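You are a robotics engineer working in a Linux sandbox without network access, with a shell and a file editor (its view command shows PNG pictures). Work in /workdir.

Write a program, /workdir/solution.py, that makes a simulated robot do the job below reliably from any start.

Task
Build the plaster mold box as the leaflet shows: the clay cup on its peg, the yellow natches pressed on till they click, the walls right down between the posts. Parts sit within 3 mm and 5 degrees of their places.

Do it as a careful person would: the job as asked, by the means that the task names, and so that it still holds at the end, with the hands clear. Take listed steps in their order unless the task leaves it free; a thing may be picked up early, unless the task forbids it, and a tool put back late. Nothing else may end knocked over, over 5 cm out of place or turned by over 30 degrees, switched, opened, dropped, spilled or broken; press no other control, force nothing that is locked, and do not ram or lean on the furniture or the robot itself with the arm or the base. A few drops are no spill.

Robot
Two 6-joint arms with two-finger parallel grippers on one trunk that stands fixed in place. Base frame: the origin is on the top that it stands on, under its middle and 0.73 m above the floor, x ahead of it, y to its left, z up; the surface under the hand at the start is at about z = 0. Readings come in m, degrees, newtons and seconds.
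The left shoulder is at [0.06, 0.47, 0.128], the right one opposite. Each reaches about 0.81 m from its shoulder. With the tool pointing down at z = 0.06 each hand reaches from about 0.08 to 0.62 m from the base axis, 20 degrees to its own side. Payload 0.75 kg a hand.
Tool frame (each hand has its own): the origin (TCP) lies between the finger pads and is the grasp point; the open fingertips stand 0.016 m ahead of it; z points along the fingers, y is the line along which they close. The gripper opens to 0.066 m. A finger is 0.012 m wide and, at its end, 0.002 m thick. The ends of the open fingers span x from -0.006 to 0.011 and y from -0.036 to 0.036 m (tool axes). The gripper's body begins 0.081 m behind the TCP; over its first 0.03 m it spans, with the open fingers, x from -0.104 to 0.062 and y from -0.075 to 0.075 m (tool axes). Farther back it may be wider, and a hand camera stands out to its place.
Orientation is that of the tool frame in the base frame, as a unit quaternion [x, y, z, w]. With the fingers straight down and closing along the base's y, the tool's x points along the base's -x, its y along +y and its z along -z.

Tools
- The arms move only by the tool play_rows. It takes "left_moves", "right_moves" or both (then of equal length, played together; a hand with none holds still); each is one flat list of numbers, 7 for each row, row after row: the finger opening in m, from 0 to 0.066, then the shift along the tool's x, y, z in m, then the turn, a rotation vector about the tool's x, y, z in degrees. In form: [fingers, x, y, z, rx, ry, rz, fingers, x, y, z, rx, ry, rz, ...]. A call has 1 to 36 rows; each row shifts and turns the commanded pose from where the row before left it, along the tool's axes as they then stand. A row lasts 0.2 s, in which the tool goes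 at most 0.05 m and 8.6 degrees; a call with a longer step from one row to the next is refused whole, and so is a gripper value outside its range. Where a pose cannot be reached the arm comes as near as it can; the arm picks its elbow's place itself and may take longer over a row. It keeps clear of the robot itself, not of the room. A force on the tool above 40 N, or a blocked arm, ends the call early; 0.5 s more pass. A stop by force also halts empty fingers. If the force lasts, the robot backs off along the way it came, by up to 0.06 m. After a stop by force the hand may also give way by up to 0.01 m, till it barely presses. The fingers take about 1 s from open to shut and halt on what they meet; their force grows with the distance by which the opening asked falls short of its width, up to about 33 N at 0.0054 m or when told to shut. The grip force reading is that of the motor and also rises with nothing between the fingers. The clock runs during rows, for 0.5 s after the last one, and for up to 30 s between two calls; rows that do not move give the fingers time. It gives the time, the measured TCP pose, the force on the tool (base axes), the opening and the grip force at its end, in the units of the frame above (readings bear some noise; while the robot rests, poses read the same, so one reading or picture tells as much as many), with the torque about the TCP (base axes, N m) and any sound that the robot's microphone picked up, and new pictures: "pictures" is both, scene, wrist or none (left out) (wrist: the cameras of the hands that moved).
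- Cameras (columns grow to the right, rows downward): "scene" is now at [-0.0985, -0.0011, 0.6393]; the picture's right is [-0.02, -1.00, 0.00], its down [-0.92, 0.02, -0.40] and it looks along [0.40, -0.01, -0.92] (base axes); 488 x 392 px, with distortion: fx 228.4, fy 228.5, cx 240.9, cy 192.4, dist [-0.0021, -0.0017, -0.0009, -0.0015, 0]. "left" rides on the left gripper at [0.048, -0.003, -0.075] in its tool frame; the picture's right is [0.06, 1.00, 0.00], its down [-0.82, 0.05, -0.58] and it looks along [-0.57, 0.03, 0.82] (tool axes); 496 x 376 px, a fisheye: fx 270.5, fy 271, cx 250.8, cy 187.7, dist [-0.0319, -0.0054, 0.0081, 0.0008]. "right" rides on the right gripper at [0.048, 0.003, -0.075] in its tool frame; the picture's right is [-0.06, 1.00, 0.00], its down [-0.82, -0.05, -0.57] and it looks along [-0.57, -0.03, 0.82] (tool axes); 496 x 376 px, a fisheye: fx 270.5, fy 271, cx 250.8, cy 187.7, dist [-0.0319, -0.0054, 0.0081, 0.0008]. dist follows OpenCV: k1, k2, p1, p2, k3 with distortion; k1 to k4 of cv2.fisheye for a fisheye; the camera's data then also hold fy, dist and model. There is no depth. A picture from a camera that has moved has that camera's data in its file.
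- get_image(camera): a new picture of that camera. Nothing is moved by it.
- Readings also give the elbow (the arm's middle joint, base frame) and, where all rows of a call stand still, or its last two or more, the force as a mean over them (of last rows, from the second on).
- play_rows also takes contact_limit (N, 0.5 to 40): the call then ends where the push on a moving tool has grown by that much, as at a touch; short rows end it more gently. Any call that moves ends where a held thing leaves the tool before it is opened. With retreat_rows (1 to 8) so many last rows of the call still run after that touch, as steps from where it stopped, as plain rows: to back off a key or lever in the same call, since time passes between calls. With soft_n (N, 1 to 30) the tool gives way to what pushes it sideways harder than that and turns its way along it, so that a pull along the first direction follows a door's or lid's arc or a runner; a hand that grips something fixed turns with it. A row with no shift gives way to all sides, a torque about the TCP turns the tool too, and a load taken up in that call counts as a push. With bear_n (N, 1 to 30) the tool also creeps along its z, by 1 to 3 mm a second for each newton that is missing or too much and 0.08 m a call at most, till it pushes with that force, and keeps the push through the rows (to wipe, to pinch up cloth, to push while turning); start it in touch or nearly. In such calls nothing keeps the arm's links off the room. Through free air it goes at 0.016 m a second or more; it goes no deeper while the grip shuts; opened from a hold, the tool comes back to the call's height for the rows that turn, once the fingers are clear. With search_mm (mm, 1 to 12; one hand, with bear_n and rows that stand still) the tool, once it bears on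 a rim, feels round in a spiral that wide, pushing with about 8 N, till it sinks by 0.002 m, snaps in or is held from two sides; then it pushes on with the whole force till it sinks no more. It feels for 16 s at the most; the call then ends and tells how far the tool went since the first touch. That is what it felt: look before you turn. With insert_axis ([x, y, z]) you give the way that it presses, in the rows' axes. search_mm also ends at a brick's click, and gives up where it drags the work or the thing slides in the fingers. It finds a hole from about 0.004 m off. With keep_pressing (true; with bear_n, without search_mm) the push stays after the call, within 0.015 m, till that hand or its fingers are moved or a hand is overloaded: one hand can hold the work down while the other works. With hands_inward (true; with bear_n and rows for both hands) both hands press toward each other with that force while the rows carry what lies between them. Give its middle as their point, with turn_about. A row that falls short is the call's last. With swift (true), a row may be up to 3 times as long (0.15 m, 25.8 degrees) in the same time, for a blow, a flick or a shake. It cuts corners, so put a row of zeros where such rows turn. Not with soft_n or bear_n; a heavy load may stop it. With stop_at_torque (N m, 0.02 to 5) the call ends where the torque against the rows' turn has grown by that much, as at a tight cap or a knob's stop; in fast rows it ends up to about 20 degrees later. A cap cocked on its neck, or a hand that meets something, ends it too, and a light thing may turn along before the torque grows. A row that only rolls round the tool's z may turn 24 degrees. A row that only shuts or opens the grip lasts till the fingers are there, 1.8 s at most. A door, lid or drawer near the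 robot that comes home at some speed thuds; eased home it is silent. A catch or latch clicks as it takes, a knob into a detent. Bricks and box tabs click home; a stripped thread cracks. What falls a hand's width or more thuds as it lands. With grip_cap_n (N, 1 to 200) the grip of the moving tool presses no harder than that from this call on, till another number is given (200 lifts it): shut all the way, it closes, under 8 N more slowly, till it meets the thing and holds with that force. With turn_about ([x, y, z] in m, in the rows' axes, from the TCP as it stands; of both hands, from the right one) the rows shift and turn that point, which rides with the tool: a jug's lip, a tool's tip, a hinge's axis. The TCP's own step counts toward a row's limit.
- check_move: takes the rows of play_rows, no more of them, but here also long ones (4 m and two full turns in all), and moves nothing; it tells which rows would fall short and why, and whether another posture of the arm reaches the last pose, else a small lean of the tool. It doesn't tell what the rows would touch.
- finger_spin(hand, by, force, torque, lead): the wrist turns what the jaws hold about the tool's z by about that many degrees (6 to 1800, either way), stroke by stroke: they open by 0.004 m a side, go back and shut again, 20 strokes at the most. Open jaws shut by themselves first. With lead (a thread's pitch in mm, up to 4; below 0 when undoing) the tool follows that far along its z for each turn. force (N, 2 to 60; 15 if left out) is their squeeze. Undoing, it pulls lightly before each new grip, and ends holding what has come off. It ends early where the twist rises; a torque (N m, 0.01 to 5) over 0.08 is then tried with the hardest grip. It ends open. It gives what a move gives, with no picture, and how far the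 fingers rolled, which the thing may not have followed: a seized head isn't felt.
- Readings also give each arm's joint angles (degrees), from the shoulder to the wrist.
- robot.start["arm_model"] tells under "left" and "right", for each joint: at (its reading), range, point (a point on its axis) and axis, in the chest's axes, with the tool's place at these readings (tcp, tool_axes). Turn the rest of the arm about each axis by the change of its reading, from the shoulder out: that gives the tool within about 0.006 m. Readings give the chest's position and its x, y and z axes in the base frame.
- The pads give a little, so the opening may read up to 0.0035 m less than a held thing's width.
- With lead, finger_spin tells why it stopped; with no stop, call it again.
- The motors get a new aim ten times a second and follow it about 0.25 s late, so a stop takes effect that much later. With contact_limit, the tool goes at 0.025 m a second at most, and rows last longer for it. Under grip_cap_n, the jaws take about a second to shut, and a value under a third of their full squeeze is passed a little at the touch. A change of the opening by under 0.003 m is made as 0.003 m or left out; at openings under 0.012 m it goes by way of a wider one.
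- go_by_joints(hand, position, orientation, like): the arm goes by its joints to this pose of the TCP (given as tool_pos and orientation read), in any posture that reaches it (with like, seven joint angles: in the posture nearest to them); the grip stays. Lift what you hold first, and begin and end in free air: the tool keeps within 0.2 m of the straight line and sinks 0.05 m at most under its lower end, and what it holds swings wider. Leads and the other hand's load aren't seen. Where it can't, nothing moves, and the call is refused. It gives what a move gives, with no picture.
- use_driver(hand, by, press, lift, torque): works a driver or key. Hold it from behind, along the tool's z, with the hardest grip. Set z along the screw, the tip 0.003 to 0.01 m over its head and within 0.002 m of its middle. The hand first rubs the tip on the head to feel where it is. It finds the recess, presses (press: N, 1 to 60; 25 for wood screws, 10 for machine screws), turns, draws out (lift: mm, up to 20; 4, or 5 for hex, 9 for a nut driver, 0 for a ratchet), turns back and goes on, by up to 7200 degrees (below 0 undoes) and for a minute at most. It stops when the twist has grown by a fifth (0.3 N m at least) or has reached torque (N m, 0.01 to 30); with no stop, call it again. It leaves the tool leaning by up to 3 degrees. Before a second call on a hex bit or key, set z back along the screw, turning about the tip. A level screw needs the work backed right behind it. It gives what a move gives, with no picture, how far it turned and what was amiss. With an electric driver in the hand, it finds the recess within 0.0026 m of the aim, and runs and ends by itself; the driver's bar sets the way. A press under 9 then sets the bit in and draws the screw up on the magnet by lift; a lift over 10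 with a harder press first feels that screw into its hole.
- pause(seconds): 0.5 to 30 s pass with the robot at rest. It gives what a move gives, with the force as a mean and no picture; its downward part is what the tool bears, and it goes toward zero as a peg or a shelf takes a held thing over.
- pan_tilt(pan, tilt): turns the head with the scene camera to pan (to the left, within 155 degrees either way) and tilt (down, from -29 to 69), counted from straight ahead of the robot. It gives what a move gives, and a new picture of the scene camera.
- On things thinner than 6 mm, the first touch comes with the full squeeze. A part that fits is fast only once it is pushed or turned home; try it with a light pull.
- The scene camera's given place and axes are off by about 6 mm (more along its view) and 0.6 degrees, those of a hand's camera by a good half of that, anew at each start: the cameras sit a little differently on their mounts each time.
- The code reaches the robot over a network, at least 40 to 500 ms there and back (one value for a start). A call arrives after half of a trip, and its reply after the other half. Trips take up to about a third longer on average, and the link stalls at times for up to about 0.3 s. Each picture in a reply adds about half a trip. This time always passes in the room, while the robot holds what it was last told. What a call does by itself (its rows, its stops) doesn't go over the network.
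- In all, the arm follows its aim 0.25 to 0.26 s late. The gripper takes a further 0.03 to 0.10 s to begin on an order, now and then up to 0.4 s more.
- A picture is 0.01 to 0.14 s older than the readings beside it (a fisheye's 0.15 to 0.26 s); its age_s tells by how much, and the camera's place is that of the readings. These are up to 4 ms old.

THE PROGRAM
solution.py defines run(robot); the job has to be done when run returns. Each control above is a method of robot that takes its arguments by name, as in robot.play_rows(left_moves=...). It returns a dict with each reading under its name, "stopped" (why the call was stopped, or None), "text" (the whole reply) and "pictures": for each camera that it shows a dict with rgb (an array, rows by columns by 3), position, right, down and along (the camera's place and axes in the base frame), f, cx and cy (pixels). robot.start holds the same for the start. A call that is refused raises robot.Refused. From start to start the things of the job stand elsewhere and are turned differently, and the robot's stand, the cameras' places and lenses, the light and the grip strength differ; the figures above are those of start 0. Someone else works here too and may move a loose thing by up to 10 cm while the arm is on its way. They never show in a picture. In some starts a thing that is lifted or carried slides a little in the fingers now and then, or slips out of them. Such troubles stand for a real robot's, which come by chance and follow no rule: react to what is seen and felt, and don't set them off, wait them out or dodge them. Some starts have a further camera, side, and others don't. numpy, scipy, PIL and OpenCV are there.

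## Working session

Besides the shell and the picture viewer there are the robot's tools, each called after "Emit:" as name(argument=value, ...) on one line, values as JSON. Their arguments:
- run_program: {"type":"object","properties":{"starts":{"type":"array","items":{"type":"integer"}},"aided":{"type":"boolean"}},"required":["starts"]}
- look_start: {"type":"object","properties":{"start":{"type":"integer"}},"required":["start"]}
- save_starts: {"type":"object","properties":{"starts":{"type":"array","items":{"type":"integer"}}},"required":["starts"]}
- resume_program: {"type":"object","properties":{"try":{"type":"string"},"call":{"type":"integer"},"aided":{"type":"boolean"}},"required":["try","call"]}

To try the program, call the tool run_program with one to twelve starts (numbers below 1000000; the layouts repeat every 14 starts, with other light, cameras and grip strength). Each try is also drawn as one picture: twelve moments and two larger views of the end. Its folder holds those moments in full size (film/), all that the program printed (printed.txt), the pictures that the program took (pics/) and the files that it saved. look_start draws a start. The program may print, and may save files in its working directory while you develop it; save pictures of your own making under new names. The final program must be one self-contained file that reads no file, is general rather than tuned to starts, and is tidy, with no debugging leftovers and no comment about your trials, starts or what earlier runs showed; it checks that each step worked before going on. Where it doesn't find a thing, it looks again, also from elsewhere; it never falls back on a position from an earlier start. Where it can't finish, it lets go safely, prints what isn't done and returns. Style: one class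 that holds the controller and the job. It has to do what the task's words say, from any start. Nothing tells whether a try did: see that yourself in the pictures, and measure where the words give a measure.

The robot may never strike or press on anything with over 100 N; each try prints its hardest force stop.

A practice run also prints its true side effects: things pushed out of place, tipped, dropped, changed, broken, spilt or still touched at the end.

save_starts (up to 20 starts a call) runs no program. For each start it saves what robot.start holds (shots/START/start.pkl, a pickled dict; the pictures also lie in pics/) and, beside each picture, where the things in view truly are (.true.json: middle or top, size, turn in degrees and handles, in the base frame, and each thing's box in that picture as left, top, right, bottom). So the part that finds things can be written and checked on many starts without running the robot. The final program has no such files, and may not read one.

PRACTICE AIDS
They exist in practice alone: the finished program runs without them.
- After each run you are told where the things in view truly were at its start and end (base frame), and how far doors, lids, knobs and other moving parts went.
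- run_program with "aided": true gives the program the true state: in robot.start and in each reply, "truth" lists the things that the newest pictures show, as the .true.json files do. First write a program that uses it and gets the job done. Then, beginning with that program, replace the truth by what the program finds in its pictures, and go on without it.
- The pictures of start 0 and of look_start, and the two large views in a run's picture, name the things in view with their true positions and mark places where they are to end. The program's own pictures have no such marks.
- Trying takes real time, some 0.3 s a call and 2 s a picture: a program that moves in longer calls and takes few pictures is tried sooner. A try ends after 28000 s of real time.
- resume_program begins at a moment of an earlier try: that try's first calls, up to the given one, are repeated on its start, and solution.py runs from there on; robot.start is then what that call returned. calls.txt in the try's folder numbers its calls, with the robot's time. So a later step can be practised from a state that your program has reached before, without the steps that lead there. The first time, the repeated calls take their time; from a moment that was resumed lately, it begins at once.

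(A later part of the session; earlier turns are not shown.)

```bash
cd /workdir && cat src/c_see.py src/d_parts.py
```

```text
    # ---------------------------------------------------------------- pictures

    def view(self, arm):
        """The hand camera's picture at the arm's present place."""
        if arm.name not in arm.reply["pictures"]:
            self.play(arm, [arm.aim], pictures="wrist")
        return self.develop(arm, arm.reply["pictures"][arm.name])

    @staticmethod
    def balance(image):
        """Gains that make the table, the most common of the nearly neutral colours, a standard grey."""
        colours = image[::2, ::2].reshape(-1, 3)
        colours = colours[(colours.min(1) > 60) & (colours.max(1) < 245)]
        hues, grey = np.log(colours / colours[:, 1:2]), np.zeros(3)
        for radius in (0.3, 0.15, 0.08):
            near = np.linalg.norm(hues - grey, axis=1) < radius
            grey = np.median(hues[near], 0)
        return 160 / np.median(colours[near], 0)

    def develop(self, arm, picture):
        image = picture["rgb"].astype(np.float32)
        if arm.gain is None:
            arm.gain = self.balance(image)
        image = np.minimum(image * arm.gain, 255)
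        view = SimpleNamespace(
            arm=arm, image=image, q=arm.q, width=arm.width, camera=self.tool(arm) @ self.lens(arm),
            focal=np.array([picture["f"], picture["fy"]]), centre=np.array([picture["cx"], picture["cy"]]),
            distortion=np.array(picture["dist"]), blue=image[..., 2] - image[..., 0])
        view.tint = -200 * view.blue / (image[..., 0] + image[..., 2] + 20)
        view.layers, view.tan = np.dstack([image, view.tint]), np.maximum(np.minimum(view.tint, 150 - view.tint), 0)
        soft = cv2.GaussianBlur(image, (0, 0), 1)
        dark = ((soft.max(2) < 78) & (soft[..., 2] - soft[..., 0] < 14)).astype(np.uint8)
        dark = cv2.morphologyEx(dark, cv2.MORPH_OPEN, np.ones((5, 5), np.uint8))
        labels = cv2.connectedComponents(dark)[1]
        at_border = np.unique(np.r_[labels[:, 0], labels[:, -1], labels[-1]])
        own = np.isin(labels, at_border[at_border > 0]).astype(np.uint8)
        for side in (1, -1):
            knuckle = self.project(view, (KNUCKLE + (0, arm.width / 2, 0)) * (1, side, 1), self.lens(arm))
            cv2.fillConvexPoly(own, cv2.convexHull(knuckle.astype(np.int32)), 1)
        view.free = 1 - cv2.dilate(own, np.ones((5, 5), np.uint8)).astype(np.float32)
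        return view

    @staticmethod
    def project(view, points, camera=None):
        seen = apply(inv(view.camera if camera is None else camera), points)
        radius = np.hypot(seen[..., 0], seen[..., 1]) + 1e-12
        angle = np.minimum(np.arctan2(radius, seen[..., 2]), 1.6)
        bent = angle * np.polyval(np.r_[view.distortion[::-1], 1], angle ** 2)
        return seen[..., :2] * (bent / radius)[..., None] * view.focal + view.centre

    @staticmethod
    def ground(view, pixels, z):
        """Where the rays through the pixels meet the level z."""
        flat = (np.asarray(pixels, float) - view.centre) / view.focal
        angle = bent = np.linalg.norm(flat, axis=-1, keepdims=True) + 1e-12
        for _ in range(6):
            angle = bent / np.polyval(np.r_[view.distortion[::-1], 1], angle ** 2)
        rays = np.concatenate([flat * np.sin(angle) / bent, np.cos(angle)], -1) @ view.camera[:3, :3].T
        return view.camera[:3, 3] + rays * (z - view.camera[2, 3]) / np.minimum(rays[..., 2:], -1e-3)

    def normals(self, view, points, tangents, camera=None):
        """Pixels of edge points, and their normals: outward for an outline that runs anticlockwise."""
        pixels = self.project(view, points, camera)
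        along = unit(self.project(view, points + 1e-4 * tangents, camera) - pixels)
        return pixels, np.c_[-along[:, 1], along[:, 0]]

    @staticmethod
    def edges(signal, pixels, normals, reach, either=False):
        """The nearest strong fall of the signal along each normal: its place, height and inner value."""
        steps = np.arange(-reach - 1.5, reach + 1.51, 0.5)
        profile = sample(signal, pixels[:, None] + steps[:, None] * normals[:, None])
        fall, steps = profile[:, :-4] - profile[:, 4:], steps[2:-2]
        if fall.ndim == 3:
            fall = np.linalg.norm(fall, axis=2)
        elif either:
            fall = np.abs(fall)
        peak = np.zeros(fall.shape, bool)
        peak[:, 1:-1] = (fall[:, 1:-1] >= fall[:, :-2]) & (fall[:, 1:-1] > fall[:, 2:])
        rows = np.arange(len(pixels))
        best = np.clip((peak * fall * np.exp(-0.5 * (steps / reach) ** 2)).argmax(1), 1, len(steps) - 2)
        before, height, after = fall[rows, best - 1], fall[rows, best], fall[rows, best + 1]
        offset = steps[best] + np.clip(0.25 * (before - after) / (before - 2 * height + after - 1e-6), -0.5, 0.5)
        return pixels + offset[:, None] * normals, height * peak[rows, best], profile[rows, best]

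    @staticmethod
    def in_sight(view, pixels, normals):
        return sample(view.free, np.stack([pixels - 2 * normals, pixels + 2 * normals], 1)).min(1) > 0.99

    # ---------------------------------------------------------------- board and calibration

    def spot_board(self, view):
        """Rough pose of the board from the blue square with its four dark sockets."""
        cell = 0.002
        blue = np.where(view.blue > 0.3 * view.image[..., 2] + 5, 1, -1).astype(np.float32) * view.free
        blue[view.image[..., 2] < 85] = -view.free[view.image[..., 2] < 85]
        x, y = np.abs(np.meshgrid(*[np.arange(-65, 66) * cell] * 2))
        template = np.where(np.maximum(x, y) < BOARD_HALF, 1, -1).astype(np.float32)
        template[(abs(x - SOCKET_AT) < SOCKET_HALF) & (abs(y - SOCKET_AT) < SOCKET_HALF)] = -6
        x, y = np.meshgrid(*[np.arange(-140, 141) * cell] * 2)
        best, found = 2500, None
        for yaw in np.radians(np.arange(-44, 46, 3)):
            frame = standing(0.18, 0, BOARD_TOP, yaw)
            plan = sample(blue, self.project(view, apply(frame, np.stack([x, y, 0 * x], -1))))
            score = cv2.matchTemplate(plan, template, cv2.TM_CCORR)
            row, column = np.unravel_index(score.argmax(), score.shape)
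            if score.max() > best:
                best, found = score.max(), frame @ shift((column - 75) * cell, (row - 75) * cell)
        return found

    def fit_board(self, view, board, reaches, spread, pivot, screens=()):
        """The board's pose from its rim and sockets, moved within the spread about the pivot frame.

        Also returns how sure that is, how many edge points fit and how many should be in sight."""
        sockets = [ring(rectangle(SOCKET_HALF, SOCKET_HALF, x, y)[::-1], 0) for x, y in rectangle(SOCKET_AT, SOCKET_AT)]
        points, tangents = map(np.vstack, zip(strokes(ring(rectangle(BOARD_HALF, BOARD_HALF), 0), 0.005, 0.003),
                                              strokes(np.vstack(sockets), 0.003, 0.0025)))
        shown = ~self.hidden(apply(board, points), view.camera[:3, 3], screens)
        points, tangents, x = points[shown], tangents[shown], np.zeros(6)

        def camera(x):
            return inv(board) @ pivot @ exp(x) @ inv(pivot) @ view.camera
        for reach in reaches:
            pixels, normals = self.normals(view, points, tangents, camera(x))
            found, height, inner = self.edges(view.blue, pixels, normals, reach)
            good = (height > 20) & (inner > 45) & self.in_sight(view, found, normals)

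            def misfit(x):
                return ((self.project(view, points[good], camera(x)) - found[good]) * normals[good]).sum(1)
            x, information, share = self.robust_fit(misfit, x, np.asarray(spread), max(reach / 6, 0.35))
        return SimpleNamespace(place=view.camera @ inv(camera(x)), information=information, fitting=share * good.sum(),
                               sight=self.in_sight(view, pixels, normals).sum())

    @staticmethod
    def robust_fit(misfit, x, spread, scale):
        """Least squares on pixel errors with outliers; x is drawn toward zero within its spread.

        Returns x, what the pixels tell about it (inverse covariance) and the share that fits."""
        for _ in range(4):
            error = misfit(x)
            slope = np.stack([misfit(x + 1e-5 * axis) - error for axis in np.eye(len(x))], 1) / 1e-5
            weighted = slope.T / (1 + (error / scale) ** 2) / (2 * scale) ** 2
            information = weighted @ slope
            x = x - np.linalg.solve(information + np.diag(spread ** -2.0), weighted @ error + x / spread ** 2)
        error = misfit(x)
        return x, information, np.mean(np.abs(error) < 2 * scale) if len(error) else 0.0

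    def fit_fingers(self, arm, views):
        """The camera's mount from the outlines of the fingers, and how sure that is."""
        x = np.zeros(6)
        for reach in (25, 15, 8, 4, 2):
            marks = []
            for view in views:
                right = (FINGER_EDGES + (0, view.width / 2, 0))
                right[1] = right[1, ::-1].copy()
                points, tangents = strokes(np.r_[right[:, ::-1], right * (1, -1, 1)], 0.003, 0.0)
                pixels, normals = self.normals(view, points, tangents, arm.mount @ exp(x))
                found, height, inner = self.edges(-np.minimum(view.image.max(2), 110 if reach > 4 else 255),
                                                  pixels, normals, reach)
                good = (height > 25) & (inner > -85) & (found[:, 0] > 20) & (found[:, 0] < view.image.shape[1] - 20)
                marks.append((view, points[good], found[good], normals[good]))

            def misfit(x):
                return np.concatenate([((self.project(view, points, arm.mount @ exp(x)) - found) * normals).sum(1)
                                       for view, points, found, normals in marks])
            x, information, share = self.robust_fit(misfit, x, CALIBRATION_SPREAD[11:17], max(reach / 5, 0.4))
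        return x, information * (share > 0.5)

    @staticmethod
    def whitening(information, floor):
        """Weights for an error with that inverse covariance, trusted no better than the floor."""
        covariance = np.linalg.inv(information + np.eye(6)) + np.diag(np.repeat(floor, 3) ** 2)
        return np.linalg.inv(np.linalg.cholesky(covariance))

    def calibrate(self, arms):
        """Fits the arms' errors and the board's place to all views of the board and the fingers."""
        count = len(CALIBRATION_SPREAD)
        data = [(np.array([view.q for view in arm.views]), inv(np.array([view.over_board for view in arm.views])),
                 np.array([self.whitening(view.information, (2e-4, 6e-4)) for view in arm.views])) for arm in arms]

        def misfit(x):
            errors, board = [], standing(x[0], x[1], BOARD_TOP, x[2])
            for arm, (q, seen, weights), c in zip(arms, data, x[3:].reshape(-1, count)):
                off = log(seen @ inv(board) @ self.tool(arm, q, c) @ self.lens(arm, c))
                off = (weights @ off[..., None])[..., 0]
                errors += [(off / (1 + (off ** 2).sum(1, keepdims=True) / 30) ** 0.25).ravel(), c / CALIBRATION_SPREAD,
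                           self.whitening(arm.fingers[1], (3e-4, 1e-3)) @ (c[11:17] - arm.fingers[0])]
            return np.concatenate(errors)
        start = np.concatenate([[*self.board[:2, 3], yaw_of(self.board)], *[arm.calibration for arm in arms]])
        result = least_squares(misfit, start, x_scale=0.01, max_nfev=25)
        self.board = standing(*result.x[:2], BOARD_TOP, result.x[2])
        for arm, c in zip(arms, result.x[3:].reshape(-1, count)):
            arm.calibration = c
            for view in arm.views:
                view.camera = self.tool(arm, view.q) @ self.lens(arm)
        return result

    def study_board(self, arm):
        """Looks at the board from several sides to learn the arm's true kinematics."""
        stops = [(0.0, 0.12, 0.21, -90, -12), (0.02, 0.06, 0.19, -50, -8), (0.0, 0.02, 0.14, -90, 0),
                 (0.01, -0.04, 0.15, -80, 14), (0.03, 0.03, 0.18, -150, -12), (-0.02, 0.02, 0.17, -5, -12),
                 (-0.03, 0.09, 0.14, -85, -22), (-0.02, 0.2, 0.19, -90, 8)]
        centre, views = np.array([0.175, 0.0]), []
        for x, y, z, yaw, pitch in stops:
            target = pointing((centre[0] + x, centre[1] + arm.side * y, z), np.radians(arm.side * yaw), np.radians(pitch))
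            if self.solve(arm, target) is None:
                continue
            self.travel(arm, target, pictures="wrist")
            view = self.view(arm)
            views.append(view)
            board = self.spot_board(view)
            if board is None:
                continue
            seen = self.fit_board(view, board, (12, 8, 5, 3, 2, 2), np.repeat([0.02, 0.1], 3), view.camera)
            view.over_board, view.information = inv(seen.place) @ view.camera, seen.information
            if seen.fitting > 70:
                arm.views.append(view)
                centre = board[:2, 3]
                self.board = board if self.board is None else self.board
        if len(arm.views) < 4:
            raise Trouble(f"the {arm.name} hand does not find the board")
        self.fingers(arm, 0.025, pictures="wrist")
        arm.fingers = self.fit_fingers(arm, views + [self.view(arm)])
        self.fingers(arm, OPEN)

    def park(self, arm):
        self.travel(arm, pointing((0.22, arm.side * 0.36, 0.24), np.radians(-40 * arm.side)))


    # ---------------------------------------------------------------- parts in pictures

    @staticmethod
    def hidden(points, eye, blocks):
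        """Which points lie behind one of the blocks as seen from the eye."""
        behind = np.zeros(len(points), bool)
        for solid in blocks:
            start, end, half = apply(inv(solid.place), points), apply(inv(solid.place), eye), solid.half - 2e-4
            times = (np.array([-half, half])[:, None] - start) / (end - start + 1e-12)
            behind |= np.maximum(times.min(0).max(1), 0) < np.minimum(times.max(0).min(1), 1)
        return behind

    def contour(self, view, kind, place, screens=()):
        """The points of a part whose edges should show in the view: with pixels, normals and whether they are key."""
        eye = apply(inv(place), view.camera[:3, 3])
        if kind.signal == "tint":
            pixels = self.project(view, apply(place, kind.points))
            outermost = (pixels @ AROUND.T).argmax(0)
            points, pixels, normals, key = kind.points[outermost], pixels[outermost], AROUND, kind.key
        else:
            if kind.signal == "tan":
                rays = eye - kind.points
                shown = ((rays * kind.facing).sum(1) > 0) & ((rays * kind.beyond).sum(1) <= 0)
            else:
                shown = ~self.hidden(kind.points, eye, kind.solids)
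            points, key = kind.points[shown], kind.key[shown]
            pixels, normals = self.normals(view, points, kind.tangents[shown], inv(place) @ view.camera)
        shown = self.in_sight(view, pixels, normals) & ~self.hidden(apply(place, points), view.camera[:3, 3], screens)
        return points[shown], pixels[shown], normals[shown], key[shown]

    def fit_part(self, views, kind, guess, spread, reaches=(6, 4, 2.5, 2), pivot=None, screens=()):
        """Fits a part's edges in the views, moving it within the spread about the pivot frame.

        The result tells its place, how well its edges fit and how much of its key outline is in sight."""
        pivot = guess if pivot is None else pivot
        x, rest, rounded = np.zeros(6), inv(pivot) @ guess, kind.signal == "tint"
        nearest = min(np.linalg.norm(view.camera[:3, 3] - apply(guess, UP * kind.height / 2)) for view in views)
        tolerance = max(1.1, 0.17 / nearest) if rounded else 1.1
        for reach in reaches:
            marks, keys = [], []
            for view in views:
                points, pixels, normals, key = self.contour(view, kind, pivot @ exp(x) @ rest, screens)
                if len(points) > 5:
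                    found, height, _ = self.edges(getattr(view, kind.signal), pixels, normals, reach)
                    marks.append((view, points, found + 0.5 * rounded * normals, normals, height > 10))
                    keys.append(key)
            if not marks:
                return SimpleNamespace(kind=kind, place=guess, quality=0.0, sight=0.0)

            def misfit(x):
                place = pivot @ exp(x) @ rest
                return np.concatenate([np.where(strong, ((self.project(view, apply(place, points)) - found) * normals).sum(1), 9)
                                       for view, points, found, normals, strong in marks])
            x = self.robust_fit(misfit, x, np.asarray(spread), max(reach / 4, tolerance / 2.2))[0]
        fits, key = np.abs(misfit(x)) < tolerance, np.concatenate(keys)
        return SimpleNamespace(kind=kind, place=pivot @ exp(x) @ rest, sight=key.sum() / kind.key.sum(),
                               quality=min(fits[key].sum() / max(key.sum(), 1), fits.mean() + 0.15))

    @staticmethod
    def grain(image):
        """The direction of the edges in an image, as the cosine and sine of the doubled angle."""
        down, right = (cv2.Sobel(image, cv2.CV_32F, *order, scale=1 / 8).reshape(image.shape) for order in ((0, 1), (1, 0)))
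        parts = [(right ** 2 - down ** 2).sum(2), 2 * (right * down).sum(2), (right ** 2 + down ** 2).sum(2)]
        parts = [cv2.GaussianBlur(part, (0, 0), 0.7) for part in parts]
        return cv2.GaussianBlur(np.dstack(parts[:2]) / (parts[2][..., None] + 30), (0, 0), 0.7)

    def spot_outline(self, views, z, outline, angles, cell=0.001):
        """Poses at height z, best first, at which a flat outline lies along edges of the pictures.

        Of several views only what is tan in all of them counts, which leaves what truly lies at that height."""
        middle = np.mean([self.ground(view, (view.centre[0], 130), z) for view in views], 0)
        x, y = np.meshgrid(*[centre + np.arange(-0.22, 0.22, cell) for centre in middle[:2]])
        pixels = [self.project(view, np.stack([x, y, 0 * x + z], -1)) for view in views]
        free = [sample(view.free, at) > 0.99 for view, at in zip(views, pixels)]
        if len(views) == 1:
            plan = sample(views[0].image, pixels[0])
        else:
            tints = [np.where(shown, sample(view.tint, at), np.nan) for view, at, shown in zip(views, pixels, free)]
            plan = np.maximum(np.nan_to_num(np.fmin.reduce(tints)), 0)[..., None] / 2
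        grain = self.grain(plan) * np.any(free, 0)[..., None]
        points, tangents = strokes(ring(outline, 0), cell, cell)
        size = int(np.linalg.norm(outline, axis=1).max() / cell) + 2
        scores = []
        for angle in angles:
            at = np.round(points @ turn(UP * angle).T / cell).astype(int) + size
            doubled = 2 * (np.arctan2(tangents[:, 1], tangents[:, 0]) + angle)
            template = np.zeros((2 * size + 1, 2 * size + 1, 2), np.float32)
            np.add.at(template, (at[:, 1], at[:, 0]), -np.c_[np.cos(doubled), np.sin(doubled)] / len(at))
            scores.append(cv2.matchTemplate(grain, template, cv2.TM_CCORR))
        best, which = np.max(scores, 0), np.argmax(scores, 0)
        rows, columns = np.nonzero((best == cv2.dilate(best, np.ones((9, 9), np.uint8))) & (best > 0.25))
        order = np.argsort(-best[rows, columns])[:14]
        return [standing(x[r + size, c + size], y[r + size, c + size], z, angles[which[r, c]])
                for r, c in zip(rows[order], columns[order])]

    def spot_round(self, view, kind):
        """Rough places of round parts from their colour and size."""
        soft = cv2.GaussianBlur(view.image, (0, 0), 1)
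        mask = (soft @ kind.colour > np.maximum(30, (0.3 if kind is CUP else 0.45) * soft[..., 0])).astype(np.uint8)
        _, _, stats, centres = cv2.connectedComponentsWithStats(mask)
        middles = self.ground(view, centres[1:], kind.height / 2)
        sizes = view.focal[0] * kind.half[0] / np.linalg.norm(middles - view.camera[:3, 3], axis=1)
        return [shift(*middle[:2]) for middle, share in zip(middles, stats[1:, 4] / (np.pi * sizes ** 2)) if 0.4 < share < 2]

    def spot(self, views, kind):
        """Rough poses at which an upright part of that kind may stand."""
        if kind.signal == "tint":
            return [place for view in views for place in self.spot_round(view, kind)]
        top = kind.floor + kind.height
        if kind is WALL:
            found = self.spot_outline(views, top, kind.outline, np.radians(np.arange(0, 180, 1.5)), 0.0015)
        else:
            found = [place for view in views
                     for place in self.spot_outline([view], top, kind.outline, np.radians(np.arange(0, 90, 6)))[:8]]
        return [place @ shift(z=-kind.height) for place in found]

    def confirm(self, views, kind, guess, screens=()):
        """Fits an upright part near the guess."""
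        if kind is WALL:
            screens = [*screens, block(guess, (0.3, 0.3, RACK_TOP - RACK_FLOOR + 0.002))]
        return self.fit_part(views, kind, guess, (0.005, 0.005, 1e-5, 1e-5, 1e-5, 0.1 if kind.symmetry else 1e-5),
                             screens=screens)

    def detect(self, views, kind):
        """The upright parts of that kind in the views."""
        parts, found = [self.confirm(views, kind, guess) for guess in self.spot(views, kind)], []
        for part in sorted(parts, key=lambda part: -part.quality):
            if part.quality > 0.7 and part.sight > 0.7 and all(self.gap(part, other) > 0.002 for other in found):
                found.append(part)
        return found

    @staticmethod
    def bodies(parts):
        return [block(part.place @ solid.place, solid.half, solid.rounding) for part in parts for solid in part.kind.body]

    def gap(self, part, other):
        """Roughly the free distance between the middle of one part and the body of another."""
        return self.distance(apply(part.place, [(0, 0, 0.01)]), self.bodies([other]))[0] - part.kind.half[1]

    @staticmethod
    def distance(points, blocks):
        """Each point's signed distance from the nearest of the blocks."""
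        nearest = np.full(len(points), np.inf)
        for solid in blocks:
            beyond = np.abs(apply(inv(solid.place), points)) - solid.half
            corner = beyond[:, :2] + solid.rounding
            aside = np.linalg.norm(np.maximum(corner, 0), axis=1) + np.minimum(corner.max(1), 0) - solid.rounding
            both = np.c_[aside, beyond[:, 2]]
            nearest = np.minimum(nearest, np.linalg.norm(np.maximum(both, 0), axis=1) + np.minimum(both.max(1), 0))
        return nearest
```

```bash
cd /workdir && cat src/e_plan.py src/dev.py e7.py off.py
```

```text
    # ---------------------------------------------------------------- finding and planning

    def look(self, arm, stops):
        """Views from (x, y, z, yaw, pitch) stops, given for the left arm and mirrored for the right."""
        views = []
        for x, y, z, yaw, pitch in stops:
            target = pointing((x, arm.side * y, z), np.radians(arm.side * yaw), np.radians(pitch))
            if self.solve(arm, target) is not None:
                self.travel(arm, target, pictures="wrist")
                views.append(self.view(arm))
        return views

    def set_goals(self):
        """Lists the places of the parts in the leaflet's order, with the studs found on the board."""
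        cell = 0.0005
        x, y = np.meshgrid(*[np.arange(-0.055, 0.055, cell)] * 2)
        points, plans = apply(self.board, np.stack([x, y, 0 * x + STUD_HEIGHT / 2], -1)), []
        for view in self.left.views + self.right.views:
            pixels = self.project(view, points)
            plans.append(np.ma.masked_where(sample(view.free, pixels) < 0.99, sample(view.tint, pixels)))
        plan = np.ma.median(np.ma.stack(plans), 0)
        _, _, stats, centres = cv2.connectedComponentsWithStats((plan > np.ma.median(plan) / 2).filled(0).astype(np.uint8))
        studs = [at for at, area in zip(centres[1:] * cell - 0.055, stats[1:, 4]) if area > 80 and np.hypot(*at) > 0.035]
        if len(studs) != 3:
            raise Trouble("the three studs are not to be seen")
        studs.sort(key=lambda at: at[1] - 0.1 * at[0])
        quarter, a = np.pi / 2, SOCKET_AT
        self.goals = [
            SimpleNamespace(kind=kind, name=name, on_board=place, place=self.board @ place, touched=False, done=False)
            for kind, name, place in [
                (CUP, "cup", shift()),
                *[(NATCH, f"natch {number + 1}", shift(*at)) for number, at in enumerate(studs)],
                (POST, "far right post", shift(a, -a, -SOCKET_DEPTH)), (POST, "near right post", shift(-a, -a, -SOCKET_DEPTH)),
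                (POST, "far left post", shift(a, a, -SOCKET_DEPTH)), (POST, "near left post", shift(-a, a, -SOCKET_DEPTH)),
                (WALL, "left wall", shift(0, a)), (WALL, "far wall", standing(a, 0, 0, quarter)),
                (WALL, "near wall", standing(-a, 0, 0, quarter)), (WALL, "right wall", shift(0, -a))]]

    def load(self, arm):
        """The body of the part in the hand."""
        return self.bodies([SimpleNamespace(kind=arm.held.kind, place=self.tool(arm) @ arm.hold)] if arm.held else [])

    def over_board(self, place):
        return np.abs(apply(inv(self.board), place[:3, 3])[:2]).max() < BOARD_HALF

    def put_board(self, place):
        yaw = yaw_of(self.board) + wrap(yaw_of(place) - yaw_of(self.board), np.pi / 2)
        self.board = standing(*place[:2, 3], BOARD_TOP, yaw)
        for goal in self.goals:
            goal.place = self.board @ goal.on_board

    def locate_board(self, view):
        """The board's pose in a view, by the tops of the posts once they stand; None unless it is about as expected."""
        spread = (0.002, 0.002, 3e-4, 0.002, 0.002, 0.01)
        if all(goal.done for goal in self.goals if goal.kind is POST):
            seen = self.fit_part([view], POST_TOPS, self.board, spread, (8, 5, 3, 2, 2), screens=self.load(view.arm))
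            return seen.place if seen.quality > 0.55 and seen.sight > 0.15 else None
        seen = self.fit_board(view, self.board, (6, 4, 2.5, 2), spread, self.board, self.others() + self.load(view.arm))
        return seen.place if seen.fitting > max(0.45 * seen.sight - 5, 10) else None

    def track_board(self, arm):
        """Follows the board, which stands loose; tells whether the hand's camera has seen it."""
        place = self.locate_board(self.view(arm))
        if place is not None:
            self.put_board(place)
        return place is not None

    def find_board(self, arm):
        """Seeks the board from above."""
        for stop in [(0.175, 0.12, 0.22, -90, -12), (0.18, 0.03, 0.22, -90, -12), (0.2, 0.06, 0.22, -40, -8)]:
            for view in self.look(arm, [stop]):
                for board in (self.board, self.spot_board(view)):
                    if board is not None:
                        seen = self.fit_board(view, board, (12, 8, 5, 3, 2, 2), (0.01, 0.01, 3e-4, 0.002, 0.002, 0.1),
                                              board, self.others() + self.load(arm))
                        if seen.fitting > max(0.45 * seen.sight, 40):
                            return self.put_board(seen.place)
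        raise Trouble("the board is not to be found")

    def survey(self, arm):
        """Finds the loose parts on the arm's side, from further stops while some are missing."""
        kinds = (CUP, NATCH, POST) if arm is self.left else (WALL,)
        wanted = {kind.name: sum(goal.kind is kind and not goal.done for goal in self.goals) for kind in kinds}
        rounds = ([[(0.3, 0.33, 0.22, -90, -15), (0.28, 0.2, 0.22, -90, -15), (0.1, 0.2, 0.22, -90, -15),
                    (0.1, 0.31, 0.22, -90, -20), (0.17, 0.27, 0.22, -90, -15)],
                   [(0.27, 0.38, 0.22, -90, -30), (0.33, 0.4, 0.29, -20, -10), (0.2, 0.3, 0.22, 0, -15),
                    (0.15, 0.28, 0.22, 180, -10), (0.18, 0.12, 0.22, -90, -15)]]
                  if arm is self.left else
                  [[(0.2, 0.35, 0.22, -60, 0), (0.17, 0.26, 0.22, 0, -15), (0.18, 0.22, 0.22, -90, -15),
                    (0.12, 0.3, 0.22, -90, -10)],
                   [(0.27, 0.32, 0.22, -90, -10), (0.16, 0.26, 0.22, 180, -10), (0.22, 0.3, 0.25, -30, -10)]])
        self.fingers(arm, OPEN)
        views = []
        for stops in rounds:
            views += self.look(arm, stops)
            found = [part for kind in kinds if wanted[kind.name] for part in self.detect(views, kind)
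                     if not self.over_board(part.place)]
            if all(sum(part.kind.name == name for part in found) >= count for name, count in wanted.items()):
                break
        self.loose = found + [part for part in self.loose if part.kind.name not in wanted]
        arm.surveyed = True

    def allow_for_leaflet(self):
        """Keeps clear of the leaflet, which leans back behind the board and ends short of the parts beside it."""
        rim = self.board[0, 3] + BOARD_HALF + 0.02
        end = min([part.place[1, 3] - 0.045 for part in self.loose if part.place[0, 3] > rim - 0.02] + [0.33])
        self.leaflet = [block(pose(turn([0, np.radians(20), 0]), (rim, end, 0)) @ shift(0.05, -0.4, 0.14), (0.05, 0.4, 0.14))]

    def others(self, part=None):
        """The bodies of all standing parts but one."""
        return self.bodies([other for other in self.loose + [goal for goal in self.goals if goal.done] if other is not part])

    @staticmethod
    def raised(place):
        """A part's pose lifted to where it is carried."""
        return shift(z=CARRY - place[2, 3]) @ place

    def merit(self, arm, kind, hold, places, obstacles):
        """How good it is to have a part at these poses: free room about the hand in mm, less awkward reach."""
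        tools, stretch = [place @ inv(hold) for place in places], 0.0
        fingers = FINGER + (0, kind.opening / 2, 0)
        points = np.vstack([apply(tool, np.r_[HAND, fingers, fingers * (1, -1, 1)]) for tool in tools])
        room, body, leaflet = (self.distance(points, blocks).min() for blocks in (obstacles, FIXTURES, self.leaflet))
        if min(room, body) < 0.001:
            return -np.inf
        for tool in tools + [self.raised(places[0]) @ inv(hold)]:
            q = self.solve(arm, tool)
            if q is None:
                return -np.inf
            stretch = max(stretch, 10 * (0.8 - q[2]) + 0.3 * abs(q[5]), 0.3 * abs(q[5]))
        return 1000 * min(room, body, 0.012) + 300 * min(body, 0.025) + 500 * min(leaflet, 0.01) - stretch

    def turns(self, arm, kind, hold, place, obstacles, tilting=False):
        """The (merit, pose) of each workable turn that leaves a part looking the same, best first."""
        options = []
        for yaw in np.linspace(0, 2 * np.pi, kind.symmetry or 24, endpoint=False):
            turned = place @ standing(0, 0, 0, yaw)
            places = [turned] + [self.corner_first(arm, turned, SOCKET_DEPTH, 0.0, 10)[0]] * tilting
            options.append((self.merit(arm, kind, hold, places, obstacles), turned))
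        return sorted((option for option in options if np.isfinite(option[0])), key=lambda option: -option[0])

    def passable(self, arm, place, hold):
        """Whether the robot lets the hand swing over to a part's place and go down there."""
        try:
            path = self.swing(arm, self.raised(place) @ inv(hold))
            path = path[::-3][::-1] + self.line(arm, shift(z=-0.002) @ place @ inv(hold), 0.02, path[-1])
        except Trouble:
            return False
        return "short by" not in self.robot.check_move(**self.rows(arm, [q + self.sag(arm, q) for q in path[-36:]]))["text"]

    def best_turn(self, arm, place, tilting=False):
        """The best way round in which the held part can be brought to a place."""
        for _, turned in self.turns(arm, arm.held.kind, arm.hold, place, self.others(), tilting):
            if self.passable(arm, turned, arm.hold):
                return turned
        raise Trouble(f"the {arm.held.kind.name} sits badly in the hand")

    def choose(self, arm, parts, goal):
        """The part to take for a goal, its pose as the hand is to face it, and the hold."""
        kind, options = goal.kind, []
        for height in kind.grips:
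            for pitch in kind.pitches:
                hold = shift(*PAD) @ inv(pointing((-kind.aside, 0, height), 0, np.radians(pitch)))
                cost = 0.2 * abs(pitch - kind.pitches[0]) + 150 * (height - kind.grips[0])
                for there, _ in self.turns(arm, kind, hold, goal.place, self.others(), kind is POST)[:1]:
                    options += [(here + there - cost, part, place, hold) for part in parts
                                for here, place in self.turns(arm, kind, hold, part.place, self.others(part))]
        for _, part, place, hold in sorted(options, key=lambda option: -option[0])[:80]:
            if self.passable(arm, place, hold):
                return part, place, hold
        raise Trouble(f"no {kind.name} is found that the {arm.name} hand can take")

import pickle, time, traceback
np.set_printoptions(precision=2, suppress=True, linewidth=200)
class Spy:
    def __init__(s, robot):
        s.base = BASE; s.r = robot; s.start = robot.start; s.Refused = robot.Refused; s.log = [('start', {}, robot.start)]
    def __getattr__(s, name):
        f = getattr(s.r, name)
        def call(**kw):
            o = f(**kw); s.log.append((name, kw, o)); return o
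        return call
LOGF = []
def say(*a):
    if not LOGF: LOGF.append(open('dev.txt', 'w'))
    print(*a, file=LOGF[0], flush=True)
def extra(o):
    return [l for l in o['text'].split('\n') if not l.startswith(('left_', 'right_', 'chest', 'time_s', 'head pan', 'stops so far')) and 'joints allow' not in l]
def run(robot):
    spy = Spy(robot)
    if STATE:
        import base64, zlib
        job = Dev.__new__(Dev); vars(job).update(pickle.loads(zlib.decompress(base64.b64decode(STATE)))); job.robot = spy; [setattr(g,'touched',getattr(g,'touched',False)) for g in job.goals]; [setattr(a,'gain',getattr(a,'gain',None)) for a in (job.left,job.right)]; K={k.name:k for k in (CUP,NATCH,POST,WALL)}; [setattr(p,'kind',K[p.kind.name]) for p in job.loose+job.goals+[a.held for a in (job.left,job.right) if a.held]]
    else: job = Dev(spy)
    try: job.main()
    except BaseException: say(traceback.format_exc()); print(traceback.format_exc()[-200:])
    snapshot(job)
    for n,k,o in spy.log:
        for p in o.get('pictures',{}).values(): p['rgb']=p['rgb'] if n=='start' else None
    pickle.dump(spy.log, open('log.pkl', 'wb'))
D=np.radians
def tr(arm,name,near=None):
    out=[ [round(c*1e3) for c in t['centre']]+[t['yaw'],t['tilt']] for t in arm.reply.get('truth',[]) if t['name']==name]
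    return out if near is None or not out else min(out,key=lambda t:np.hypot(t[0]-near[0]*1e3,t[1]-near[1]*1e3))
def mm(T): return log(T)*np.repeat([1e3,57.3],3)
def snapshot(job):
    import copy
    d={k:v for k,v in vars(job).items() if k not in ('robot','last')}
    keep=[(a,a.views,a.reply) for a in (job.left,job.right)]
    for a,_,r in keep: a.views=[]; a.reply={**r,'pictures':{}}
    pickle.dump(d,open(f'state_{job.robot.base+len(job.robot.log)-1}.pkl','wb'))
    for a,v,r in keep: a.views=v; a.reply=r
NAMES={'cup':'clay cup model','natch':'yellow natch','post':'corner post','wall':'cottle wall'}
class Dev(MoldBoxJob):
    qs=[]
    def n(s): return s.robot.base+len(s.robot.log)-1
    def truth(s,arm,kind,P):
        c=apply(P,(0,0,kind.height/2)); t=tr(arm,NAMES[kind.name],c)
        return t
    def measure_hold(s,arm,resting=False):
        kind=arm.held.kind; h0=arm.hold; s.qs=[0]
        try: P=super().measure_hold(arm,resting)
        except Trouble: say(s.n(),'   HOLD LOST w',arm.width,extra(arm.reply),s.truth(arm,kind,s.tool(arm)@h0)); raise
        d=mm(inv(h0)@arm.hold); rel=mm(inv(s.place)@P) if getattr(s,'place',None) is not None and np.linalg.norm((P-s.place)[:2,3])<0.02 else ''
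        say(s.n(),'   hold'+(' SLID' if np.linalg.norm(d[:3])>2.5 or np.abs(d[3:]).max()>2.5 else ''),d.round(1),'q %.2f%s'%(max(s.qs),'*'*(len(s.qs)>2)),'w',arm.width,'at',rel.round(1) if len(rel) else '',extra(arm.reply) or '',s.truth(arm,kind,P) or '')
        return P
    def fit_part(s,*a,**k):
        r=super().fit_part(*a,**k); s.q=r.quality; s.last=r; s.qs.append(r.quality); s.info='q %.2f s %.2f'%(r.quality,r.sight); return r
    def pick(s,arm,part,place,hold):
        G=inv(hold); s.place=None
        say(s.n(),'PICK',arm.name,part.kind.name,mm(place)[[0,1,2,5]].round(),'pitch %.0f h %.0f'%(np.degrees(np.arcsin(G[0,2])),apply(G,PAD)[2]*1e3),'t',arm.reply['time_s'])
        super().pick(arm,part,place,hold)
    def recheck(s,arm,part,place):
        P=super().recheck(arm,part,place); say(s.n(),'   recheck',mm(inv(place)@P)[[0,1,5]].round(1),'q %.2f s %.2f'%(s.q,s.last.sight)); return P
    def carry_to(s,arm,place,tolerance,hold=None):
        n=s.n(); super().carry_to(arm,place,tolerance,hold)
        say(s.n(),'   carried',s.n()-n,mm(inv(place)@s.tool(arm)@(arm.hold if hold is None else hold)).round(1))
    def seat_round(s,arm,place): s.place=place; super().seat_round(arm,place)
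    def seat_post(s,arm,place): s.place=place; super().seat_post(arm,place)
    def seat_wall(s,arm,place): s.place=place; super().seat_wall(arm,place)
    def sits_right(s,views,goal):
        ok=super().sits_right(views,goal)
        say(s.n(),'SITS',goal.name,ok,mm(inv(goal.place)@s.last.place).round(1),'q %.2f s %.2f'%(s.q,s.last.sight),s.truth(views[-1].arm,goal.kind,goal.place) or ''); return ok
    def locate_board(s,view):
        P=super().locate_board(view)
        say(s.n(),'     board',None if P is None else mm(inv(s.board)@P).round(1),s.info); return P
    def fit_board(s,*a,**k):
        r=super().fit_board(*a,**k); s.info='%d/%d'%(r.fitting,r.sight); return r
    def survey(s,arm):
        super().survey(arm); say(s.n(),'SURVEY',arm.name,[(p.kind.name,*(p.place[:2,3]*1e3).round().astype(int).tolist()) for p in s.loose])
    def recover(s,arm):
        if arm is s.left: say(s.n(),'TROUBLE',repr(sys.exc_info()[1]),extra(s.robot.log[-1][2]))
        super().recover(arm)
    def main(s):
        if not s.goals: s.prepare(); say('board',s.board[:2,3]*1e3)
        for goal in s.goals:
            if not goal.done: snapshot(s); s.mount(goal)
        for arm in (s.left,s.right): s.park(arm)
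        say('END',s.left.reply['time_s'])
import sys
"""offline replay helper"""
import pickle, numpy as np, cv2, sys
from lib import *
np.set_printoptions(precision=2, suppress=True, linewidth=200)
class Fake:
    class Refused(Exception): pass
    def __init__(s, log): s.start=log[0][2]; s.log=log; s.k=0
    def __getattr__(s, name):
        def call(**kw):
            s.k+=1; n,k,o=s.log[s.k]
            assert n==name,(s.k,n,name)
            return o
        return call
def load(run):
    import glob
    from PIL import Image
    L=pickle.load(open(f'runs/{run}/log.pkl','rb'))
    pics=[(h,p) for n,k,o in L[1:] for h,p in o.get('pictures',{}).items()]
    if pics and pics[0][1]['rgb'] is None:
        F=sorted((f for f in glob.glob(f'runs/{run}/pics/*.png') if '/000_' not in f),key=lambda f:int(f.split('/')[-1].split('_')[0]))[-len(pics):]
        assert len(F)==len(pics),(len(F),len(pics))
        for f,(h,p) in zip(F,pics): p['file']=f; p['rgb']=np.array(Image.open(f).convert('RGB')); assert h in f
    return L
def restore(run,n=None):
    import glob
    L=load(run); job=MoldBoxJob.__new__(MoldBoxJob)
    F=sorted(glob.glob(f'runs/{run}/state_*.pkl'),key=lambda f:int(f.split('_')[-1][:-4]))
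    f=[f for f in F if n is None or int(f.split('_')[-1][:-4])<=n][-1]
    vars(job).update(pickle.load(open(f,'rb'))); job.robot=Fake(L)
    K={k.name:k for k in (CUP,NATCH,POST,WALL)}
    for p in job.loose+job.goals: p.kind=K[p.kind.name]
    for a in (job.left,job.right):
        if getattr(a,'gain',None) is None: a.gain=job.balance(next(o['pictures'][a.name]['rgb'] for n,k,o in L[1:] if a.name in o.get('pictures',{})).astype(np.float32))
    return job,L
def view_at(job,L,i,hand=None):
    o=L[i][2]; hand=hand or list(o['pictures'])[0]; arm=getattr(job,hand); job.read(arm,o); return job.develop(arm,o['pictures'][hand])
def calibrated(run):
    log=load(run); job=MoldBoxJob(Fake(log))
    for arm in (job.right, job.left):
        job.anchor(arm); job.park(arm)
    for arm in (job.right, job.left):
        job.study_board(arm); job.park(arm)
    job.calibrate([job.right, job.left])
    return job, log
def views(job, log, hand=None):
    out=[]
    for i,(n,k,o) in enumerate(log):
        for arm in (job.left, job.right):
            if hand and arm.name!=hand: continue
            if arm.name in o.get('pictures',{}) and arm.name+'_tool_pos' in o:
                job.read(arm,o); v=job.develop(arm,o['pictures'][arm.name]); v.index=i; out.append(v)
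    return out
def plan(job,v,frame,half,cell,z=0,hy=None):
    hy=hy or half
    a=np.arange(half,-half-1e-9,-cell); b=np.arange(hy,-hy-1e-9,-cell)
    x,y=np.meshgrid(a,b,indexing='ij')
    return sample(v.image, job.project(v, apply(frame,np.stack([x,y,0*x+z],-1)))).clip(0,255).astype(np.uint8)
def overlay(job,v,kind,P,S=3,h=None,reach=2,screens=()):
    pts,px,nm,key=job.contour(v,kind,P,screens)
    sig=getattr(v,kind.signal)
    f,ht,_=job.edges(sig,px,nm,reach); err=np.abs(((f-px)*nm).sum(1))
    lo,hi=px.min(0),px.max(0); c=((lo+hi)/2).round().astype(int); h=h or int((hi-lo).max()/2+10); S=360/(2*h+1)
    im=cv2.resize(cv2.getRectSubPix(v.image.astype(np.uint8),(2*h+1,2*h+1),(float(c[0]),float(c[1]))),(360,360),interpolation=cv2.INTER_CUBIC)
    for q,a,e in zip(px,ht,err): cv2.circle(im,tuple((((q-c+h)+.5)*S).astype(int)),1,(0,255,0) if a>12 and e<1 else (255,0,0) if a>12 else (0,0,255),-1)
    return im
```

```bash
cd /workdir && cat src/f_job.py
```

```text
    # ---------------------------------------------------------------- handling

    def carry_to(self, arm, place, tolerance, hold=None):
        """Brings the held part down to a pose from just above it."""
        hold = arm.hold if hold is None else hold
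        self.move(arm, shift(z=0.008) @ place @ inv(hold))
        self.move(arm, place @ inv(hold))
        self.settle(arm, place @ inv(hold), tolerance, hold[:3, 3])

    def bear(self, arm, stages, point=(0, 0, 0)):
        """Takes the held part through (pose, force, rows) stages; the force acts at a point of the part."""
        self.push(arm, [(place @ inv(arm.hold), np.asarray(force, float), rows) for place, force, rows in stages],
                  apply(arm.hold, point), pictures="wrist")

    def rise(self, arm):
        """Goes straight up till the fingers, and what they hold, clear all parts."""
        tool = self.tool(arm)
        lowest = apply(tool, arm.hold[:3, 3] if arm.held else (0, 0, 0.02))[2]
        if lowest < CARRY - 0.005:
            self.follow(arm, self.line(arm, shift(z=CARRY - lowest) @ tool), learn=False, pictures="wrist")
        if not arm.anchored:
            self.anchor(arm)

    def recheck(self, arm, part, place):
        """The part's pose in a new picture, in which the other loose parts also have to be where they were."""
        view = self.view(arm)
        for other in self.loose:
            if other is not part and not self.retrying:
                seen = self.confirm([view], other.kind, other.place, self.others(other))
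                if seen.sight > 0.7 and seen.quality < 0.45:
                    raise Trouble(f"a {other.kind.name} is no longer where it was")
        seen = self.confirm([view], part.kind, place, self.others(part))
        if seen.quality < 0.6:
            raise Trouble(f"the {part.kind.name} is no longer where it was")
        return seen.place

    def measure_hold(self, arm, resting=False):
        """Finds the held part in the hand's own picture; returns its pose. It may have slid or swivelled."""
        kind = arm.held.kind
        if abs(arm.width + 0.0012 - 2 * kind.half[1]) > 0.0035 + 0.08 * kind.half[1]:
            arm.held = None
            raise Trouble(f"the {kind.name} is not between the fingers")
        view, tool = self.view(arm), self.tool(arm)
        view.free[:] = 1
        guess = tool @ arm.hold
        pivot = pose(guess[:3, :3], apply(tool, PAD))
        model, screens = kind, []
        if kind is WALL:
            model, spread = WALL_EDGE, (0.002, 0.001, 0.002, 0.01, 0.01, 0.01) if resting else (4e-4, 3e-4, 0.002, 0.004, 0.06, 0.004)
            screens = [block(goal.place @ bar.place, bar.half) for goal in self.goals if goal.kind is POST for bar in POST.solids]
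        elif kind is POST:
            spread = (0.004, 0.001, 0.004, 0.01, 0.1, 0.01)
        else:
            screens = self.others()
            spread = (0.003, 0.002, 1e-5, 1e-5, 1e-5, 1e-5) if resting else (1e-4, 1e-4, 0.004, 1e-5, 0.1 if kind is CUP else 1e-5, 1e-5)
        best = self.fit_part([view], model, guess, spread, (8, 5, 3, 2, 2), pivot, screens)
        if best.quality < (0.85 if kind is POST else 0.7) and not resting:
            least = 0.15 if kind is WALL else 0.5
            for drop in np.arange(-0.006, 0.8 * kind.height, 0.006):
                for swivel in np.radians((0,) if kind is NATCH else (0, -7, 7, -14, 14, -21, 21)):
                    start = pivot @ exp(np.array([0, 0, 0, 0, swivel, 0])) @ shift(z=-drop) @ inv(pivot) @ guess
                    seen = self.fit_part([view], model, start, spread, (14, 9, 5, 3, 2, 2), pivot, screens)
                    best = seen if seen.quality > best.quality + 0.05 and seen.sight > least else best
        if best.quality > 0.5:
            arm.hold = inv(tool) @ best.place
        elif not resting:
            raise Trouble(f"the {kind.name} is not to be made out in the hand")
        return tool @ arm.hold

    def pick(self, arm, part, place, hold):
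        """Takes a part, looking at it again on the way down, and lifts it."""
        kind = part.kind
        self.fingers(arm, kind.opening)
        self.travel(arm, self.raised(place) @ inv(hold), pictures="wrist")
        place = self.recheck(arm, part, place)
        over = kind.height - apply(inv(hold), PAD)[2] + 0.015
        self.move(arm, shift(z=over) @ place @ inv(hold), pictures="wrist")
        place = self.recheck(arm, part, place)
        self.carry_to(arm, place, 0.001, hold)
        self.fingers(arm, 0.0, pictures="wrist")
        self.loose = [other for other in self.loose if other is not part]
        arm.held, arm.hold = part, inv(self.tool(arm)) @ place
        part.place = self.measure_hold(arm, resting=True)
        self.rise(arm)
        self.measure_hold(arm)

    def release(self, arm):
        """Eases off, opens the fingers and goes up; returns the views that were had on the way."""
        kind = arm.held.kind
        self.bear(arm, [(self.tool(arm) @ arm.hold, -UP, 3)])
        self.fingers(arm, kind.opening, pictures="wrist")
        arm.held, views = None, [self.view(arm)]
        self.rise(arm)
        return views + [self.view(arm)]

    # ---------------------------------------------------------------- seating the parts

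    def hover(self, arm, place, above):
        """Holds the part at a pose counted from its place, corrected by pictures. Returns the place as last seen."""
        on_board = inv(self.board) @ place
        self.carry_to(arm, place @ above, 0.001)
        for _ in range(3):
            self.play(arm, [arm.aim] * 2, pictures="wrist")
            seen = self.measure_hold(arm)
            if self.over_board(place):
                self.track_board(arm)
            place = self.board @ on_board
            off = log(inv(place @ above) @ seen)
            if np.linalg.norm(off * (1, 1, 0.3, 0.02, 0.02, 0.06)) < 0.0008:
                break
            self.move(arm, place @ above @ inv(arm.hold))
            self.settle(arm, place @ above @ inv(arm.hold), 0.0005, arm.hold[:3, 3])
            if np.linalg.norm(off[:3]) < 0.002:
                break
        return place

    def seat_round(self, arm, place):
        """Presses the cup over its peg, or a natch on to its stud till it clicks."""
        kind = arm.held.kind
        pin, force = (PEG_HEIGHT, 6) if kind is CUP else (STUD_HEIGHT, 24)
        for attempt in range(5):
            place = self.hover(arm, place, shift(z=pin + 0.003))
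            arm.heard = ""
            if attempt % 2 == 0:
                self.bear(arm, [(place, -2 * UP, 6), (place, -force * UP, 8)])
            else:
                down = inv(self.tool(arm))[:3, :3] @ -UP
                self.read(arm, self.robot.play_rows(**{arm.name + "_moves": [0.0] * 21}, bear_n=max(force, 10),
                                                    search_mm=4, insert_axis=down.tolist(), pictures="wrist"))
                arm.aim, arm.anchored, arm.pushing = arm.q, False, None
            if "snap" in arm.heard if kind is NATCH else self.measure_hold(arm)[2, 3] < place[2, 3] + 0.003:
                return
            self.rise(arm)
            self.measure_hold(arm)
        raise Trouble(f"the {kind.name} does not go on")

    @staticmethod
    def corner_first(arm, place, height, inset, degrees):
        """A post's pose over its socket, leaning toward the arm with that foot corner lowest; and that corner."""
        toward = np.array([-1.0, np.sign(apply(inv(place), arm.points[0])[1]), 0.0])
        lean = pose(turn(np.cross(UP, unit(toward)) * np.radians(degrees)))
        return (place @ shift(*((POST_HALF - inset) * toward + height * UP)) @ lean @ shift(*(-POST_HALF * toward)),
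                POST_HALF * toward)

    def seat_post(self, arm, place):
        """Dips a post's corner into the socket, draws it into the socket's corner, rights it and presses it down."""
        def at(depth, inset, degrees):
            return self.corner_first(arm, place, SOCKET_DEPTH - depth, inset, degrees)[0]
        corner = self.corner_first(arm, place, 0, 0, 0)[1]
        side = place[:3, :3] @ corner / POST_HALF
        for _ in range(4):
            self.move(arm, at(-0.03, 0.0025, 10) @ inv(arm.hold), pictures="wrist")
            self.measure_hold(arm)
            place = self.hover(arm, place, inv(place) @ at(-0.004, 0.0025, 10))
            self.bear(arm, [(at(0.0025, 0.0025, 10), 0 * UP, 4), (at(0.003, 0, 10), 1.2 * side, 4),
                            (at(0.006, 0, 6), 1.2 * side - UP, 4), (at(0.01, 0, 0), 0.8 * side - UP, 5)], corner)
            if self.measure_hold(arm)[2, 3] < place[2, 3] + SOCKET_DEPTH - 0.004:
                self.bear(arm, [(place, -2 * UP, 5), (place, -7 * UP, 3)])
                if self.measure_hold(arm)[2, 3] < place[2, 3] + 0.002:
                    return
            self.rise(arm)
        raise Trouble("the post does not go into its socket")

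    def seat_wall(self, arm, place):
        """Dips a wall into the posts' slots or the rack, trying nearby if it catches, and pushes it right down."""
        rim = POST_LENGTH - SOCKET_DEPTH if self.over_board(place) else RACK_TOP - RACK_FLOOR
        for x, y in 0.001 * np.array([(0, 0), (0, 0), (0, 1), (0, -1), (1, 0), (-1, 0), (1, 1), (-1, -1)]):
            place = self.hover(arm, place, shift(x, y, rim + 0.003))
            for stage in (shift(x, y, rim - 0.006), shift(z=max(rim - 0.016, 0.002))):
                self.bear(arm, [(place @ stage, 0 * UP, 6)])
                ends = apply(inv(place @ stage) @ self.measure_hold(arm), [(WALL_HALF, 0, 0), (-WALL_HALF, 0, 0)])
                if ends[:, 2].max() > 0.004:
                    break
            else:
                self.bear(arm, [(place, 0 * UP, 11), (place, -6 * UP, 3)])
                if apply(self.tool(arm), arm.hold[:3, 3])[2] < place[2, 3] + 0.0025:
                    return
            self.rise(arm)
            self.measure_hold(arm)
        raise Trouble("the wall does not go into its slots")

    def insert(self, arm, goal):
        """Carries the held part to its goal, seats it, lets go and looks whether it sits right."""
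        kind = goal.kind
        for _ in range(3):
            place = self.best_turn(arm, goal.place, kind is POST)
            turned = inv(goal.place) @ place
            self.travel(arm, self.raised(place) @ inv(arm.hold), pictures="wrist")
            self.measure_hold(arm)
            if self.track_board(arm):
                break
            self.find_board(arm)
            if np.linalg.norm((goal.place - place)[:2, 3]) < 0.004:
                self.travel(arm, self.raised(goal.place @ turned) @ inv(arm.hold))
                break
        else:
            raise Trouble("the board does not stay in its place")
        goal.touched = True
        {"post": self.seat_post, "wall": self.seat_wall}.get(kind.name, self.seat_round)(arm, goal.place @ turned)
        if not self.sits_right(self.release(arm), goal):
            raise Trouble(f"the {goal.name} does not sit right")

    def sits_right(self, views, goal):
        """Whether the views show a part in the goal's seat."""
        for view in views:
            seen = self.locate_board(view)
            view.camera = view.camera if seen is None else self.board @ inv(seen) @ view.camera
        board = block(self.board @ shift(z=-BOARD_TOP / 2), (BOARD_HALF, BOARD_HALF, BOARD_TOP / 2))
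        swivel = 0.05 if goal.kind.symmetry else 1e-5
        seen = self.fit_part(views, goal.kind, goal.place, (0.003, 0.003, 0.003, swivel, swivel, swivel),
                             screens=self.others(goal) + [board] * (goal.kind is POST))
        off = log(inv(goal.place) @ seen.place)
        return seen.quality > 0.55 and np.linalg.norm(off[:3]) < 0.003 and np.linalg.norm(off[3:]) < np.radians(5)

    # ---------------------------------------------------------------- the job

    def prepare(self):
        arms = self.right, self.left
        for arm in arms:
            self.anchor(arm)
            self.park(arm)
        for arm in arms:
            self.study_board(arm)
            self.park(arm)
        self.calibrate(arms)
        self.set_goals()
        self.survey(self.left)
        self.allow_for_leaflet()

    def use(self, arm):
        """Makes room for an arm by parking the other."""
        other = self.right if arm is self.left else self.left
        if other.side * self.tool(other)[1, 3] < 0.3:
            self.park(other)

    def bring(self, arm, goal):
        """Takes the handiest loose part for a goal and seats it there."""
        self.use(arm)
        if not arm.surveyed:
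            self.survey(arm)
        self.pick(arm, *self.choose(arm, [part for part in self.loose if part.kind is goal.kind], goal))
        self.insert(arm, goal)

    def relay(self, goal):
        """The left wall is beyond the right arm, which hands it over by standing it in the far slots."""
        station = next(other for other in self.goals if other.name == "far wall")
        if not (station.touched and self.inspect(station)):
            self.bring(self.right, station)
        wall = SimpleNamespace(kind=WALL, place=station.place)
        self.use(self.left)
        self.pick(self.left, *self.choose(self.left, [wall], goal))
        self.insert(self.left, goal)
        station.touched = False

    def put_back(self, arm):
        """Stands the held part where it was taken from."""
        self.rise(arm)
        self.measure_hold(arm)
        place = self.best_turn(arm, arm.held.place)
        self.travel(arm, self.raised(place) @ inv(arm.hold))
        if arm.held.kind is WALL:
            self.seat_wall(arm, place)
        else:
            self.hover(arm, place, shift(z=0.004))
            self.bear(arm, [(place, -2 * UP, 4)])
        self.release(arm)

    def recover(self, arm):
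        """Gets the hand empty and clear after a step has failed."""
        if arm.held:
            self.put_back(arm)
        elif arm.opening == 0:
            self.fingers(arm, arm.width + 0.012 if arm.width < 0.05 else OPEN)
        self.rise(arm)
        arm.surveyed = False

    def inspect(self, goal):
        """Looks from two sides whether a part sits at the goal."""
        arm = self.right if goal.kind is WALL and goal.name != "left wall" else self.left
        self.use(arm)
        self.fingers(arm, OPEN)
        x, y = goal.place[0, 3], arm.side * goal.place[1, 3]
        views = self.look(arm, [(x - 0.02, y + 0.04, 0.2, -75, 0), (x + 0.01, y + 0.07, 0.2, -105, 5)])
        self.track_board(arm)
        return self.sits_right(views, goal)

    def mount(self, goal):
        for attempt in range(6):
            self.retrying = attempt > 0
            try:
                if goal.touched and self.inspect(goal):
                    pass
                elif goal.name == "left wall":
                    self.relay(goal)
                else:
                    self.bring(self.right if goal.kind is WALL else self.left, goal)
                goal.done = True
                return
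            except Trouble:
                for arm in (self.left, self.right):
                    self.recover(arm)
        raise Trouble(f"the {goal.name} could not be put in place")
```

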